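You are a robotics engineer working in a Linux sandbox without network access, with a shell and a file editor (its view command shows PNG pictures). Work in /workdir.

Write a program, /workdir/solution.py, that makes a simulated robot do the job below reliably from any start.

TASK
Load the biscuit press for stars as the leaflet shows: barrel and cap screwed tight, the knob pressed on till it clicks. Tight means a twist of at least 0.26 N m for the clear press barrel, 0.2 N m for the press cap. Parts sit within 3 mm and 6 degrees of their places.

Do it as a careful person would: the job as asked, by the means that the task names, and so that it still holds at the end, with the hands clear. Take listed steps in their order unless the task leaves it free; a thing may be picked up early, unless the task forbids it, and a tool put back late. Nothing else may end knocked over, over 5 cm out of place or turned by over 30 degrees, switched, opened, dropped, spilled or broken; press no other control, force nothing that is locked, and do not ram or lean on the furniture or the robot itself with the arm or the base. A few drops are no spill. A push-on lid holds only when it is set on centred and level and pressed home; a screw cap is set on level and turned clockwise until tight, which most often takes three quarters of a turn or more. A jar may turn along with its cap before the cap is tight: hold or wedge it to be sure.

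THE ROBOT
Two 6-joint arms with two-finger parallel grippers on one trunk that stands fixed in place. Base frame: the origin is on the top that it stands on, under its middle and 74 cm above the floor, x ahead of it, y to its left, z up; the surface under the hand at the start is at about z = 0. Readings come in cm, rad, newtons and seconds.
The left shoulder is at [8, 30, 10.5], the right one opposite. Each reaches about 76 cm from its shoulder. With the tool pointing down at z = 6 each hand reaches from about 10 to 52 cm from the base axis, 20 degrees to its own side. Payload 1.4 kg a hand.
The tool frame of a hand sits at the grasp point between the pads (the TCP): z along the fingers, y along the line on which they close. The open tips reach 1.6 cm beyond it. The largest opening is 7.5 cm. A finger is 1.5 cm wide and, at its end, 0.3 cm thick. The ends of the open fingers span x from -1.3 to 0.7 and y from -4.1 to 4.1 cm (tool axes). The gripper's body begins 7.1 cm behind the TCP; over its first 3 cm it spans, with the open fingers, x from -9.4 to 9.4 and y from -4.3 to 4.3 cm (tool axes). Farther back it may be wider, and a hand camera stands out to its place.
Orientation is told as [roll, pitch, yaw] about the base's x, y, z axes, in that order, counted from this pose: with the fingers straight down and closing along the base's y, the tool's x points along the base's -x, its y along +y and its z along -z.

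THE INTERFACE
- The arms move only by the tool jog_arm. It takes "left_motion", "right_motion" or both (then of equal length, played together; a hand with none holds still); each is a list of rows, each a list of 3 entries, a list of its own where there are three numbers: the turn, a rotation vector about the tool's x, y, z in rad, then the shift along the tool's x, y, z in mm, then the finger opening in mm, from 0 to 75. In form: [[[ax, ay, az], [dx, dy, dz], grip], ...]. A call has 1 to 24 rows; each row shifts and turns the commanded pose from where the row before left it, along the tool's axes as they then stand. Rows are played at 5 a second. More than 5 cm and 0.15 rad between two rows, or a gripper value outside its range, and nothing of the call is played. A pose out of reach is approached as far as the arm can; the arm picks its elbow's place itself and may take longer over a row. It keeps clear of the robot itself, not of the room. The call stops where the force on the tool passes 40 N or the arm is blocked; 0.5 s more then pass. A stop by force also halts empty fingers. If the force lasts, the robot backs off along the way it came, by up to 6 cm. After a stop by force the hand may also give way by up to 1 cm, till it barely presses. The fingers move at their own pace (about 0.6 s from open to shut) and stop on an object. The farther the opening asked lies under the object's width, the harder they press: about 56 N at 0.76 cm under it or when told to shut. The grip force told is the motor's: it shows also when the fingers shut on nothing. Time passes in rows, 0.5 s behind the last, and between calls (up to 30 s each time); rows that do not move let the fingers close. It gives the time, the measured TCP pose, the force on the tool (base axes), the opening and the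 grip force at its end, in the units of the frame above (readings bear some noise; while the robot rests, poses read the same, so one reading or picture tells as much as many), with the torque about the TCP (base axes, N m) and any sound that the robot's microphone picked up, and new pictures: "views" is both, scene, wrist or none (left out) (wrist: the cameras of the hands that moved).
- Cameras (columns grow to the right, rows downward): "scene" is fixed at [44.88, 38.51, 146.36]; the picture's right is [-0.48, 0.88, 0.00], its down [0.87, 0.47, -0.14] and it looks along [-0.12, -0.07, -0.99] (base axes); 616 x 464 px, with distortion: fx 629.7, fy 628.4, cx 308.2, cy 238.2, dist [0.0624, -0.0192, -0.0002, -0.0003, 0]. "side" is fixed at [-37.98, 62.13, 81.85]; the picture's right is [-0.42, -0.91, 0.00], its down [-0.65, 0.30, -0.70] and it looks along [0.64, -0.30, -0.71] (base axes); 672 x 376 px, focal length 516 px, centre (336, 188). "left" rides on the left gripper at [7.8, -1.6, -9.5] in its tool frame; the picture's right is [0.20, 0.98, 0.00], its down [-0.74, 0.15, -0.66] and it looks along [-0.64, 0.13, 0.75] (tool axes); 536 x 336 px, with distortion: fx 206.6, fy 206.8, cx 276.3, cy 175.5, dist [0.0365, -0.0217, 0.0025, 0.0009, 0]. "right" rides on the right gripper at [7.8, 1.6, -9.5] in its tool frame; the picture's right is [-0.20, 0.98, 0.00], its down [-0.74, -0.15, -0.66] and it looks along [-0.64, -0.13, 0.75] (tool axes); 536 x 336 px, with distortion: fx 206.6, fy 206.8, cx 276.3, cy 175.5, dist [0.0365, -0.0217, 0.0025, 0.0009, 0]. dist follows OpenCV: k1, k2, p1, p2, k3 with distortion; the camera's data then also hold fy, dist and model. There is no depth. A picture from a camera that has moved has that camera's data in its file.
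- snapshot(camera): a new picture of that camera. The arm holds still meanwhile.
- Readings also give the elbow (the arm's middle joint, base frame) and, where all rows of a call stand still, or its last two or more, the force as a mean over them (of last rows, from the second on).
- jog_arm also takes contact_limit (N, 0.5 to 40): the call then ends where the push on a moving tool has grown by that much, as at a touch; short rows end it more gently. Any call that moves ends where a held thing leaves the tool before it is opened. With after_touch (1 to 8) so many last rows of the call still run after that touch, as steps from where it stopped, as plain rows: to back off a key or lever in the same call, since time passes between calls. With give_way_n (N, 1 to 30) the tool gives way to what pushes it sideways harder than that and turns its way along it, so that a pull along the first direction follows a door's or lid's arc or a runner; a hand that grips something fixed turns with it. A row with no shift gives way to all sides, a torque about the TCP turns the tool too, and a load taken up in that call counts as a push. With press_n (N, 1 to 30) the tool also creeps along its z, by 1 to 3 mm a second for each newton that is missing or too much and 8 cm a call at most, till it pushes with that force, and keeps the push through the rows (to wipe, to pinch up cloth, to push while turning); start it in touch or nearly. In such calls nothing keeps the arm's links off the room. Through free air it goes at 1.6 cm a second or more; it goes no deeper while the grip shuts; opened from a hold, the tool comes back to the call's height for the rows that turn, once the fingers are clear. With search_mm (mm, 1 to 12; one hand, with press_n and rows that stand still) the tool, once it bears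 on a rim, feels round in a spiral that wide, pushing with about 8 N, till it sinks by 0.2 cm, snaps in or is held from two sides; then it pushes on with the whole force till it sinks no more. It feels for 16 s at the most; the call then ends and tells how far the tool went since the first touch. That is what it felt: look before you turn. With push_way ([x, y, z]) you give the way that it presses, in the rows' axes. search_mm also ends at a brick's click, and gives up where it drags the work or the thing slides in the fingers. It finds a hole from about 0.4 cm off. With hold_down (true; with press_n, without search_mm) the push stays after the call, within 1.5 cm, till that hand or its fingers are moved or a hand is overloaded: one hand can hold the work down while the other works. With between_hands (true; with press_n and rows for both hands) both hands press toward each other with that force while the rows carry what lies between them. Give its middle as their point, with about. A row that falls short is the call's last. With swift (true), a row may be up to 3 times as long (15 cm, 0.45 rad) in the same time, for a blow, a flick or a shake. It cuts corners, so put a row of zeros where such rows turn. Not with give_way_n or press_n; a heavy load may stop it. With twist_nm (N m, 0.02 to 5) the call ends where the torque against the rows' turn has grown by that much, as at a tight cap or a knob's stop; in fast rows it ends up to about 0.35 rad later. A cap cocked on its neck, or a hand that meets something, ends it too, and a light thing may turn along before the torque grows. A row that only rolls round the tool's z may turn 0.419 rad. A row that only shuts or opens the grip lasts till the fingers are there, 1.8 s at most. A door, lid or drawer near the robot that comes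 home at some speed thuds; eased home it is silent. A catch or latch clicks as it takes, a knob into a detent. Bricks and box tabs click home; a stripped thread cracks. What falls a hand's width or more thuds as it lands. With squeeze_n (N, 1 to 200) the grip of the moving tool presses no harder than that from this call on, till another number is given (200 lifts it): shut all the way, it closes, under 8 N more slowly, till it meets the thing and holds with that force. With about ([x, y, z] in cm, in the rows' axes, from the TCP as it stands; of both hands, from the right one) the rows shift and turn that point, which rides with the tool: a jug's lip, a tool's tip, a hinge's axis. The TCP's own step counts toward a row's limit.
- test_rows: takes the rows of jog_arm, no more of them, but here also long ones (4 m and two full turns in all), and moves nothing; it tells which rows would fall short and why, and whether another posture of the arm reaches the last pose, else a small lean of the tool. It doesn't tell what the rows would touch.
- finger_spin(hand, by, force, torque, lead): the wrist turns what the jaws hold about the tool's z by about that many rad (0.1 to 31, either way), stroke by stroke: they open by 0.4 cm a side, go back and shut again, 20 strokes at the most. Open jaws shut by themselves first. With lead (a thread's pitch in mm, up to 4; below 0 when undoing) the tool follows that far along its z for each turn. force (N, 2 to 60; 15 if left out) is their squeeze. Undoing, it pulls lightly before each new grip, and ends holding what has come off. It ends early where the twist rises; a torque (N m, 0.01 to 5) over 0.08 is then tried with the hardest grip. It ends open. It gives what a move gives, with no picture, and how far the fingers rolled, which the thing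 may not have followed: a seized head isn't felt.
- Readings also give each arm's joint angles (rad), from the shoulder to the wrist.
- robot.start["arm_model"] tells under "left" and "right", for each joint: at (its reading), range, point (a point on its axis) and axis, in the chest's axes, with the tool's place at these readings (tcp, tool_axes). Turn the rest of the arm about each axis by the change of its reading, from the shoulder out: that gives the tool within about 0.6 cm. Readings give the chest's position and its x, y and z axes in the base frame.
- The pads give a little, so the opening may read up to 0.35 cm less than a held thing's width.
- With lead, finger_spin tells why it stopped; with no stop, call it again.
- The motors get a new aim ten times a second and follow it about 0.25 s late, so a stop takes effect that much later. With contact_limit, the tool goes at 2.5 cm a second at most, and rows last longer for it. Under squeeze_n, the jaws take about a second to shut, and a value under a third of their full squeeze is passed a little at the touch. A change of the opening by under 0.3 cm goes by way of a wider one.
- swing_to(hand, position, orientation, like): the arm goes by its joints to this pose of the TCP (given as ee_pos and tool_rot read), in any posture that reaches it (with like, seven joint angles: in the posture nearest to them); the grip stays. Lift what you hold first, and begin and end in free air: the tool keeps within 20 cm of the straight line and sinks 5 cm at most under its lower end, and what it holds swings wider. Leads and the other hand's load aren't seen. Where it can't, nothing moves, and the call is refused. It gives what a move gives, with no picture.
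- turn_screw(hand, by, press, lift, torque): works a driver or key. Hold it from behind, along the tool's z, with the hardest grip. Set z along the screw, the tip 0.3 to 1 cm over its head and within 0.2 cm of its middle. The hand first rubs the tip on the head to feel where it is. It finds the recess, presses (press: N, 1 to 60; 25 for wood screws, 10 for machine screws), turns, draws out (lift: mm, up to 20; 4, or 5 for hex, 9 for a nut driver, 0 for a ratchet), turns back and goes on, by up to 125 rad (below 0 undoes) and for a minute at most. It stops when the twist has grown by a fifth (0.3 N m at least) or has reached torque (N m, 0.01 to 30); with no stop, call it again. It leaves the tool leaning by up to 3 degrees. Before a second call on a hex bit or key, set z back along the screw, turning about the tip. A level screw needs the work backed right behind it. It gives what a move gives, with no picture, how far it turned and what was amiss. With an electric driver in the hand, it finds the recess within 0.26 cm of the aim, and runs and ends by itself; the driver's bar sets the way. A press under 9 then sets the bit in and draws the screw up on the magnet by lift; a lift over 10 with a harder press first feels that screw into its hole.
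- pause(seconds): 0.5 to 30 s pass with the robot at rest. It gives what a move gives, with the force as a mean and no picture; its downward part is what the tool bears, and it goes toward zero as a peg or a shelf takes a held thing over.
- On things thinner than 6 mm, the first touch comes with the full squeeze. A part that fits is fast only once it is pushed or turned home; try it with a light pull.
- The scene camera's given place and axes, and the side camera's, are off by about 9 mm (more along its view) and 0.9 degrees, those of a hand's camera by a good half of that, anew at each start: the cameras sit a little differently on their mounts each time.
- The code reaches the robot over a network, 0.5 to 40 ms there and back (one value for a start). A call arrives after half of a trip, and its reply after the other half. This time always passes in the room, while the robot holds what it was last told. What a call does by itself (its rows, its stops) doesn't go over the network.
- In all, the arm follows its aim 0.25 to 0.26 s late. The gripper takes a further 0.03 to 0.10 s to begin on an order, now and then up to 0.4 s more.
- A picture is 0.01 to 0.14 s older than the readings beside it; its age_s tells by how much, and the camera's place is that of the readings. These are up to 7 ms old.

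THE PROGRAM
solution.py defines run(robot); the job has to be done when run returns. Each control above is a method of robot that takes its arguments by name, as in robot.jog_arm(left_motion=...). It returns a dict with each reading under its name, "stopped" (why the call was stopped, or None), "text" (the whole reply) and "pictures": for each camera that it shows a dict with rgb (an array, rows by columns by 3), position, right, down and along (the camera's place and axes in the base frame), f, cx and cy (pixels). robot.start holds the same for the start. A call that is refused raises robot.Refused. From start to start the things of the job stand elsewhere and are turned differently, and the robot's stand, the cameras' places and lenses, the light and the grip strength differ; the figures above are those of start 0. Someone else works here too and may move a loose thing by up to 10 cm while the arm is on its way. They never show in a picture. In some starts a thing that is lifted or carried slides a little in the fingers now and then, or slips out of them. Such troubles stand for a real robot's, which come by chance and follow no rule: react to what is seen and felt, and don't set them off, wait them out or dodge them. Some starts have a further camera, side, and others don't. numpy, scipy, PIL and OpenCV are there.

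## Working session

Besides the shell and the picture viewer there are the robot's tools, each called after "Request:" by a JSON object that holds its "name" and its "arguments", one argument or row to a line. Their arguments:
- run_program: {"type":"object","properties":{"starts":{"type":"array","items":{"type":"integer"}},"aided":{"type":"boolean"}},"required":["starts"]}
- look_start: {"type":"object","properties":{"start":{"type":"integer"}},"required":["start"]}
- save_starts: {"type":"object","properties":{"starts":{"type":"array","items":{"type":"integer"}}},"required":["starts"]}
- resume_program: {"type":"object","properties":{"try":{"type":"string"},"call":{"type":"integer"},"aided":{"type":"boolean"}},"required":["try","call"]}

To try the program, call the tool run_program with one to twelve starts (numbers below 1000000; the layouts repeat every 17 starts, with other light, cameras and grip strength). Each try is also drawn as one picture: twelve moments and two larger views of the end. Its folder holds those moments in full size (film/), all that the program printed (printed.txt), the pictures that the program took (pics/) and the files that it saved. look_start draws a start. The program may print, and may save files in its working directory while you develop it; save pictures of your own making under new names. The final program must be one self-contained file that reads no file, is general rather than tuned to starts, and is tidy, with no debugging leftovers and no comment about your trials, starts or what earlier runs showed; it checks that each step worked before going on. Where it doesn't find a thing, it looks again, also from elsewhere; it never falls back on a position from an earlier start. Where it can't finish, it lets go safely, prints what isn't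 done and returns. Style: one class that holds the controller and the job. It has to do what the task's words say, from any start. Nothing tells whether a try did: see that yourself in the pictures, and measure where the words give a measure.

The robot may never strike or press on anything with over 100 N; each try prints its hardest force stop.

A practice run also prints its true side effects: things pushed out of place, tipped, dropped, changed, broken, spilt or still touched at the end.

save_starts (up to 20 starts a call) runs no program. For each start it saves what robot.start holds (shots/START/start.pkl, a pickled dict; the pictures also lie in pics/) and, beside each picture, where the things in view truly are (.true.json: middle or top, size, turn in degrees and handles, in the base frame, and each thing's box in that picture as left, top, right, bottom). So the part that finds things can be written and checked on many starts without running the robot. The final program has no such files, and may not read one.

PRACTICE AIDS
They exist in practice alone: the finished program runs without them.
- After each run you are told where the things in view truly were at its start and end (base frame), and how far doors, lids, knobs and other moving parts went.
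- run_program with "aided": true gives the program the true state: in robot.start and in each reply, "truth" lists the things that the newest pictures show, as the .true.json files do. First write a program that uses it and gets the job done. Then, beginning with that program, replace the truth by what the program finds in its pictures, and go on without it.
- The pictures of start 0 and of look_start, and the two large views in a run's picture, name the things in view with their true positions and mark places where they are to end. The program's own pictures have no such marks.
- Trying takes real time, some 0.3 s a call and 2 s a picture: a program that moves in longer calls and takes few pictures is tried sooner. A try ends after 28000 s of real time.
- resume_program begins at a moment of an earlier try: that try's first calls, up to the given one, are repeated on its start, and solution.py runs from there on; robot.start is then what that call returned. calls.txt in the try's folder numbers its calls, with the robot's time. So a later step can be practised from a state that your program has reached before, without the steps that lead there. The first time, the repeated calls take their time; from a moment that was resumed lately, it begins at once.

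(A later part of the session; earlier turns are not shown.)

View /workdir/out/m1.png

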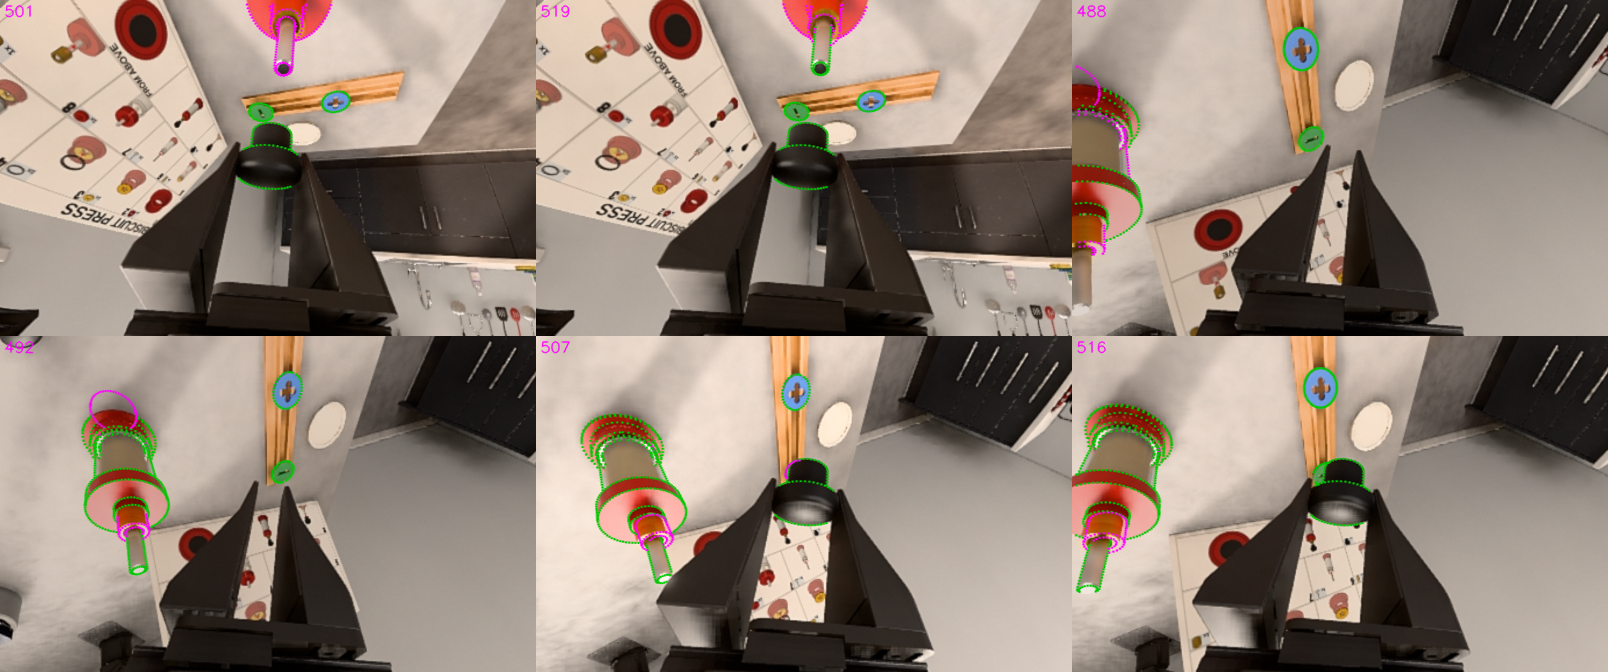

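View /workdir/out/m2.png

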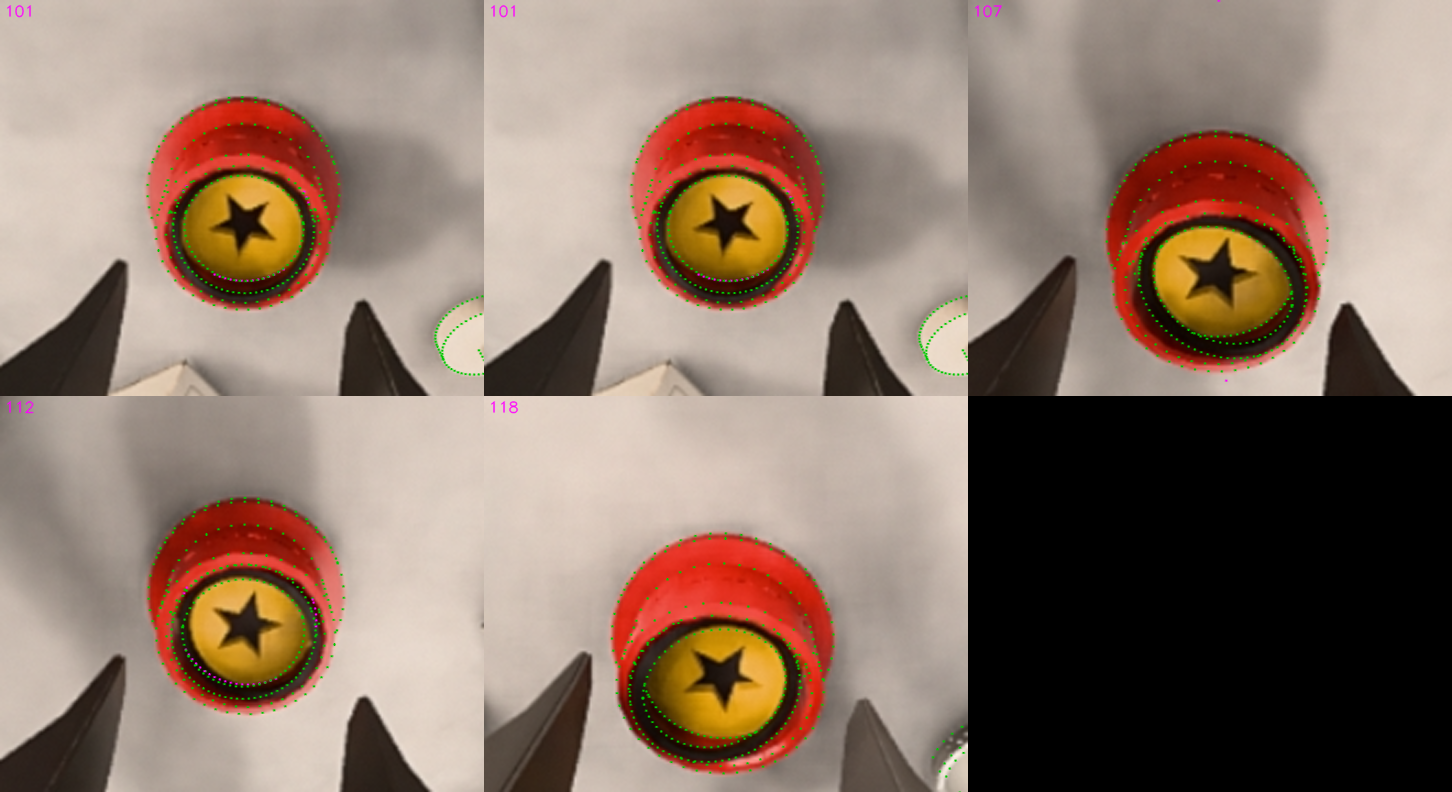

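```bash
cd /workdir && ls && wc -l src/*.py && cat final.py && cat build.sh && cat /tmp/sub.py && cat src/a_head.py
```

```text
build.sh
exp1.py
exp2.py
exp3.py
exp4.py
exp5.py
exp6.py
exp7.py
exp8.py
exp9.py
expr.py
final.py
out
par.sh
pics
res.sh
runs
shots
solution.py
src
start0
tools
  249 src/a_head.py
  438 src/b_vision.py
  240 src/c_motion.py
  558 src/d_skills.py
  170 src/e_job.py
 1655 total
import glob,re,ast
parts=[open(f).read().strip('\n') for f in sorted(glob.glob('/workdir/src/[a-z]_*.py'))]
s='\n\n'.join(parts)+'\n'
s=''.join(l for l in s.splitlines(True) if not re.match(r'\s*self\.(note|tested|checkpoint)\(',l))
t=ast.parse(s)
open('/workdir/solution.py','w').write(s)
names=[n.id for n in ast.walk(t) if isinstance(n,ast.Name) and isinstance(n.ctx,ast.Load)]+[n.attr for n in ast.walk(t) if isinstance(n,ast.Attribute) and isinstance(n.ctx,ast.Load)]
for n in ast.walk(t):
    if isinstance(n,ast.FunctionDef):
        if n.name not in names and n.name not in('run','__init__'): print('unused function',n.name)
        loads={m.id for m in ast.walk(n) if isinstance(m,ast.Name) and isinstance(m.ctx,ast.Load)}
        for m in ast.walk(n):
            if isinstance(m,ast.Name) and isinstance(m.ctx,ast.Store) and m.id not in loads and m.id!='_': print('unused local',n.name,m.id)
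        for a in n.args.args:
            if a.arg not in loads and a.arg!='self': print('unused arg',n.name,a.arg)
for n in t.body:
    if isinstance(n,ast.Assign):
        for m in ast.walk(n.targets[0]):
            if isinstance(m,ast.Name) and m.id not in names: print('unused const',m.id)
defined={n.name for n in ast.walk(t) if isinstance(n,ast.FunctionDef)}|{n.attr for n in ast.walk(t) if isinstance(n,ast.Attribute) and isinstance(n.ctx,ast.Store)}
for n in ast.walk(t):
    if isinstance(n,ast.Attribute) and isinstance(n.value,ast.Name) and n.value.id=='self':
        if n.attr not in defined: print('undefined',n.attr)
        if n.attr not in names: print('unused attr',n.attr)
print(len(s.splitlines()),'lines')
#!/bin/bash
cd /workdir; cat src/[a-z]_*.py tools/shim.py $1 > solution.py; python3 -m pyflakes solution.py 2>/dev/null | head; python3 -c "import ast;ast.parse(open('solution.py').read())"
def sub(f,a,b,n=1):
    s=open('/workdir/src/'+f).read(); assert s.count(a)==n,(f,a,s.count(a)); open('/workdir/src/'+f,'w').write(s.replace(a,b))
"""Load the biscuit press for stars: foot, star disc, ring, barrel, dough, plunger, cap, sleeve and knob.

The left arm does the work; the right one holds the foot while a thread is tightened. Every part is a body of
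revolution. Its outline is matched in the hand camera's pictures, and a Kalman filter estimates from those
matches both where the parts are and how the arm's readings differ from its true pose.

Lengths are in cm, angles in rad, poses are 4 x 4 matrices in the base frame. A step that does not work raises
RuntimeError and is tried again; a part that has been looked for everywhere raises LookupError.
"""
from types import SimpleNamespace as Record

import cv2
import numpy as np
from scipy.spatial.transform import Rotation

DEG = np.pi / 180
X, Y, Z = np.eye(3)
DOWN = np.diag([-1.0, 1.0, -1.0])           # tool axes with the fingers straight down
JOINTS = [0, 1, 3, 4, 5, 6]                 # the third of the seven listed joints is fixed
FRICTION = np.array([5, 7.5, 8, 5, 5, 5]) * 1e-3    # how far each joint trails its command
STIFFNESS = np.array([80, 80, 80, 10, 10, 10]) * 100     # N cm for each rad that a joint is held off its aim
STRAIGHTEST = 0.5                           # the least bend of the elbow that the arm can be relied on to hold
ELBOW_DROP = (0.4, 0.7, 1.1, 1.6), (6.2, 3.7, 2.2, 0)   # at these bends its housing hangs so far below the model's
LASH = np.array([1.6, 0, 0, 0, 1.4, 0]) * 1e-3      # and how far its link trails the joint

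# Half sections (radius, height), outer side going up. A third entry marks a rounded corner.
DISC = [[(0, 0), (2.44, 0), (2.44, 0.38, 1), (0, 0.38)]]
GLASS = [(2.3, 0.84), (2.5, 0.84), (2.5, 9.53), (2.3, 9.53)]
PARTS = {
    'foot': ('red', [[(2.65, 0), (3.69, 0), (3.69, 0.47), (2.99, 0.47), (2.99, 3.2), (2.65, 3.2), (2.65, 1.6),
                      (1.87, 1.6), (1.87, 1.3), (2.65, 1.3)]]),
    'star disc': ('yellow', DISC),
    'ring': ('black', [[(2.14, 0, 1), (2.49, 0, 1), (2.49, 0.32, 1), (2.14, 0.32, 1)]]),
    'barrel': ('clear', [[(2.18, 0), (2.51, 0), (2.51, 0.84), (2.18, 0.84)], GLASS,
                         [(2.31, 9.53), (2.55, 9.53), (2.55, 11), (2.31, 11)]]),
    'dough': ('yellow', [[(0, 0), (1.82, 0, 1), (2.05, 0.3, 1), (2.05, 8.7, 1), (1.82, 9, 1), (0, 9)]]),
    'plunger': ('white', [[(0, 0), (2.13, 0), (2.13, 1.1), (0.49, 1.1, 1), (0.49, 9.78, 1), (0.4, 9.87), (0, 9.87)]]),
    'cap': ('red', [[(0.58, 0), (2.99, 0), (2.99, 1.7), (1.2, 1.7), (1.2, 2.75), (0.58, 2.75)]]),
    'sleeve': ('yellow', [[(0.6, 0), (1, 0), (1, 2.17), (0.6, 2.17)]]),
    'knob': ('black', [[(0, 0), (1.26, 0), (1.26, 1.98, 1), (1.97, 1.98, 1), (1.97, 2.82, 1), (1.8, 3.07, 1),
                        (1.1, 3.3, 1), (0, 3.4)]]),
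    'ribbon disc': ('green', DISC),
    'clover disc': ('blue', DISC),
}

# One finger, with y counted from its inner face: the edges that the camera sees, and its bulk.
FINGER_EDGES = [((0.68, 2.2, -4.76), (0.68, 0.76, -1.33), 16), ((0.67, 0.71, -1.13), (0.66, 0.28, 1.33), 10),
                ((0.65, 0.25, 1.49), (0.53, 0.04, 1.57), 3), ((-1.44, 0.02, 0.47), (-3.8, 0.16, -2.13), 12)]
FINGER_BULK = [(0.7, 0, 1.6), (0.7, 0.3, 1.6), (-0.9, 0, 1.4), (0.7, 2.4, -5.2), (0.7, 2.6, -7.4), (0.7, 0, -7.4),
               (-4.8, 0, -3), (-6, 2.4, -5.2)]

# The filter's state: errors of the arm and of the camera's mount, then six numbers for each part.
OFFSET, PLAY, SAG, STAND, WRIST, MOUNT = (slice(a, b) for a, b in
                                          ((0, 6), (6, 12), (12, 18), (18, 24), (24, 30), (30, 36)))
ARM_SPREAD = np.r_[np.array([0.8, 1, 1, 3, 2, 2]) * DEG, [0.1 * DEG] * 6, 0, [0.4 * DEG] * 3, 0, 0,
                   2, 2, 1, 0.5 * DEG, 1 * DEG, 0, [0.2] * 3, [0.5 * DEG] * 3, [0.55] * 3, [0.5 * DEG] * 3]
SEEN, SURE = 0.25, 0.42                     # the evidence that bears out an expected part, and a new find
FAR = 60                                    # the farthest that a part is looked for from
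CELL = 12                                   # places of the table's grid, each way, that share one outline
TABLE = np.stack(np.mgrid[:20 * CELL, :12 * CELL, :1], -1)[:, :, 0] * 0.4 - [18, 12, 0]
REST = 1.8                                  # the height of the rest that the discs lie on

# Spheres (x, y, z, radius) that cover a finger, and the rest of the hand with its camera.
FINGER_SPHERES = np.array([(x, size, z, size) for z, far, size in
                           ((1.4, -0.9, 0.18), (0.5, -1.5, 0.24), (-0.8, -2.6, 0.35), (-2.3, -4, 0.6), (-4, -5.5, 1),
                            (-5.8, -7, 1.3)) for x in np.linspace(0.7 - size, far + size, 3)])
HAND_SPHERES = np.array([(x, y, -8.6, 1.6) for x in (-0.6, -3.1, -5.6, -8) for y in (-4.6, -2.3, 0, 2.3, 4.6)] +
                        [(-4.4, 0, -12, 3.6), (-4.4, 0, -16.5, 4), (8.2, -0.8, -10, 3), (5, -0.8, -12.5, 1.3),
                         (2, -0.8, -14, 1.3)])
# The hand as the robot itself takes it when it keeps clear of its own arm: wide open.
OPEN_HAND = np.vstack([(FINGER_SPHERES + [0, 3.75, 0, 0]) * [1, side, 1, 1] for side in (1, -1)] +
                      [HAND_SPHERES[:20], (8.5, -2, -14.7, 1.9)])

# How each part is gripped: the height of the pads on it, its width there, the squeeze and the tool's best tilts.
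PAD = np.array([-0.2, 0, 0.6])
TIPS = np.array([[-0.9, 0, 1.6], [0.7, 0, 1.6]])
GRIPS = {'foot': (2.4, 5.95, 60, (10, 20, 30)), 'star disc': (0.85, 4.85, 25, (0, 8, 16)),
         'ring': (0.85, 4.9, 25, (0, 8, 16)), 'barrel': (9.9, 5.1, 60, (16, 20, 24)),
         'dough': (8.3, 3.68, 15, (22, 26, 30, 34, 38)), 'plunger': (6.8, 0.95, 45, (22, 26, 30)),
         'cap': (1.5, 5.95, 60, (18, 21, 24, 27)), 'sleeve': (1.55, 1.95, 60, (21, 24, 27, 30)),
         'knob': (2.6, 3.9, 60, (22, 26, 30))}
# Where each part belongs: the height of its lower end over the foot's.
SEATS = {'star disc': 1.6, 'ring': 2.0, 'barrel': 2.4, 'dough': 2.0, 'plunger': 11.0, 'cap': 12.2, 'sleeve': 15.0,
         'knob': 19.3}
TURNS, PITCH = 3, 0.2                       # of both threads
TIGHT = 0.55                                # N m: what either thread needs, and as much again for friction
# Where the left hand holds the press for the right one, and the right arm's way up between wall and leaflet.
MEETING = (32, 17.3, 20.2, -22 * DEG, -24 * DEG, 0)
RISING = np.array([(-0.11, 0.45, 1.28, 1.43, 1.57, 0), (-0.13, -0.25, 1.35, 1.35, 1.57, 0)])
WAITING = np.array([0, -0.2, 1.55, 0.2, 1.55, -0.45])
# Ways across the table: direct, or at some shares of the way with the arm raised or folded.
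RAISED, FOLDED = (0.2, 1.2, 0.8, 1.57), (-0.7, 1.6, 1.3, 1.57)
DETOURS = [((), RAISED), ((0.5,), RAISED), ((0.1,), RAISED), ((0.9,), RAISED), ((0.1, 0.9), FOLDED), ((0, 1), FOLDED)]
PARKED = np.array([0.9, *FOLDED, 0])
HEADINGS = np.arange(-180, 180, 6) * DEG
# Where the hand looks from: distance and bearing from the arm's base, outward tilt and roll.
SURVEY = [(44, -10, 14, -30), (36, -30, 7, -60), (44, -20, 14, 30), (44, -8, 14, 45), (36, 0, 7, 90), (28, 10, 7, 90),
          (30, 5, 7, 0), (16, 30, 7, 0), (16, 5, 7, 40), (24, -20, 7, -20), (16, -25, 7, -30), (22, -45, 7, 10),
          (16, -50, 7, 60), (16, -70, 7, 30), (16, -72, 7, 90)]
STANDING = np.array([1, 1, 0.02, 0, 0, 0])  # the ways in which a standing part can be off
SLIDING = np.array([0.35, 0.02, 0.35, DEG, 7 * DEG, DEG])       # and one that slides between the pads


def norm(v):
    return np.linalg.norm(v, axis=-1)


def unit(v):
    return v / (norm(v)[..., None] + 1e-12)


def turn(vector):
    """Rotation matrices of rotation vectors."""
    vector = np.asarray(vector, float)
    k = np.cross(np.eye(3), vector[..., None, :])
    angle = norm(vector)[..., None, None] / np.pi
    return np.eye(3) + np.sinc(angle) * k + np.sinc(angle / 2) ** 2 / 2 * k @ k


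def pose(position=(0, 0, 0), axes=np.eye(3)):
    out = np.zeros(np.broadcast_shapes(np.shape(position)[:-1], np.shape(axes)[:-2]) + (4, 4))
    out[..., :3, :3], out[..., :3, 3], out[..., 3, 3] = axes, position, 1
    return out


def nudge(six):
    """The pose of a shift and a rotation vector."""
    return pose(six[..., :3], turn(six[..., 3:]))


def change(a, b):
    """The shift and rotation vector from pose a to pose b, in their common frame."""
    r = b[..., :3, :3] @ np.swapaxes(a[..., :3, :3], -1, -2)
    spin = Rotation.from_matrix(r.reshape(-1, 3, 3)).as_rotvec().reshape(r.shape[:-1])
    return np.concatenate([b[..., :3, 3] - a[..., :3, 3], spin], -1)


def apply(frame, points):
    """Points (n x 3) of a frame, or of each of a stack of frames, in the frame's parent."""
    return points @ np.swapaxes(frame[..., :3, :3], -1, -2) + frame[..., None, :3, 3]


def revolve(radius, height, angle):
    return np.stack(np.broadcast_arrays(radius * np.cos(angle), radius * np.sin(angle), height), -1)


def sample(image, pixels):
    """Values of an image at rows of sub-pixel places."""
    flat = pixels.reshape(-1, pixels.shape[-2], 2).astype(np.float32)
    blocks = [cv2.remap(image, flat[i:i + 30000], None, cv2.INTER_LINEAR, borderMode=cv2.BORDER_REPLICATE)
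              for i in range(0, len(flat), 30000)]
    return np.concatenate(blocks).reshape(*pixels.shape[:-1], -1)


inverse = np.linalg.inv


class BiscuitPress:
    """The controller of one arm, and the job. The left arm's controller commands the right one's as `other`."""

    def __init__(self, robot, side='left'):
        self.robot, self.side = robot, side
        start = robot.start
        model, chest = start['arm_model'][side], np.array(start['chest position'])
        self.home = np.array(model['at'])[JOINTS]
        self.limits = np.array(model['range'])[JOINTS]
        self.limits[2, 0] = STRAIGHTEST
        self.pivots = np.array(model['point'])[JOINTS] + chest
        self.axes = unit(np.array(model['axis'])[JOINTS])
        self.home_tool = pose(model['tcp'] + chest, Rotation.from_matrix(np.transpose(model['tool_axes'])).as_matrix())
        self.base = self.pivots[0] * [1, 1, 0]

        self.parts = {name: self.make_part(name, slot) for slot, name in enumerate(PARTS)}
        spread = np.r_[ARM_SPREAD, np.zeros(6 * len(PARTS))]
        self.state, self.covariance = np.zeros(len(spread)), np.diag(spread ** 2)
        self.joints = np.array(start[side + '_joint angles'])[JOINTS]
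        self.lash = np.zeros(6)
        self.read(start)
        self.aim, self.bias, self.opening, self.push = self.joints, np.zeros(6), 7.5, 0
        # At the start the fingertips are where they are read, give or take little.
        tools = self.tool(self.joints, 1e-5 * np.eye(len(spread) + 1, len(spread), -1))
        rates = (tools[1:, :3, 3] - tools[0, :3, 3]) / 1e-5
        self.covariance = self.fuse(rates @ rates.T / 0.2 ** 2, self.state, self.state)[1]

        lens = start['pictures'][side]
        self.focal, self.centre = np.array([lens['f'], lens.get('fy', lens['f'])]), np.array([lens['cx'], lens['cy']])
        self.distortion = lens.get('dist', [0] * 5)
        axes = Rotation.from_matrix(np.transpose([lens['right'], lens['down'], lens['along']])).as_matrix()
        self.mount = inverse(self.reading(self.joints)) @ pose(lens['position'], axes)
        self.view = self.held = self.busy = None
        self.leaflet = self.rest = None
        self.surveying, self.retreat, self.clicked = True, [], False
        self.other = type(self)(robot, 'right') if side == 'left' else None

    # ------------------------------------------------------------------ the arm's geometry

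    def links(self, joints):
        """How far each link has moved from its place in the arm model."""
        spin = turn(self.axes * (joints - self.home)[..., None])
        steps = pose(self.pivots - (spin @ self.pivots[..., None])[..., 0], spin)
        for j in range(1, 6):
            steps[..., j, :, :] = steps[..., j - 1, :, :] @ steps[..., j, :, :]
        return steps

    def reading(self, joints):
        """The tool's pose as the robot reads it at these joint angles."""
        return self.links(joints)[..., 5, :, :] @ self.home_tool

    def skeleton(self, joints):
        """A point on each joint's axis, and the axes."""
        links = self.links(joints)
        return apply(links, self.pivots[:, None])[..., 0, :], (links[..., :3, :3] @ self.axes[..., None])[..., 0]

    def tool(self, joints=None, state=None):
        """The tool's true pose at these joint readings."""
        joints = self.joints if joints is None else joints
        state = self.state if state is None else state
        points, axes = self.skeleton(joints)
        weight = apply(self.reading(joints), np.array([[-4.4, 0, -12]]))
        load = (np.cross(weight - points, -Z) * axes).sum(-1) / 20 - [0, 1.3, 1, 0, 0, 0]
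        bent = joints + state[..., OFFSET] + state[..., PLAY] + state[..., SAG] * load
        stand = pose(self.base) @ nudge(state[..., STAND]) @ pose(-self.base)
        return stand @ self.reading(bent) @ nudge(state[..., WRIST])

    def camera(self, joints, state=None):
        state = self.state if state is None else state
        return self.tool(joints, state) @ self.mount @ nudge(state[..., MOUNT])

    def solve(self, goal, guess=None):
        """Joint readings that put the tool truly at the goals, and how far they stay from the joints' ends."""
        if guess is None:
            wrist = apply(goal, np.array([[-4.4, 0, -16.0]]))[..., 0, :] - self.base
            guess = np.zeros(goal.shape[:-2] + (6,)) + [0, 0.1, 1.5, 1.2, np.pi / 2, 0]
            guess[..., 0] = -np.arctan2(wrist[..., 1], wrist[..., 0])
            guess[..., 5] = (change(self.reading(guess), goal)[..., 3:] * self.axes[5]).sum(-1)
        joints, scale = np.zeros(goal.shape[:-2] + (6,)) + guess, np.array([0.05, 0.05, 0.05, 1, 1, 1])
        for _ in range(20):
            tool, (points, axes) = self.tool(joints), self.skeleton(joints)
            miss = change(tool, goal) * scale
            if np.abs(miss).max() < 1e-4:
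                break
            rates = np.concatenate([np.cross(axes, tool[..., None, :3, 3] - points), axes], -1) * scale
            damped = rates @ np.swapaxes(rates, -1, -2) + 1e-4 * np.eye(6)
            step = np.linalg.solve(damped, rates @ miss[..., None])[..., 0]
            joints = joints + step / np.maximum(1, np.abs(step).max(-1, keepdims=True) / 0.5)
        joints = (joints + np.pi) % (2 * np.pi) - np.pi
        room = np.minimum(joints - self.limits[:, 0], self.limits[:, 1] - joints).min(-1)
        return joints, np.where(np.abs(miss).max(-1) < 2e-3, room, -1.0)
```

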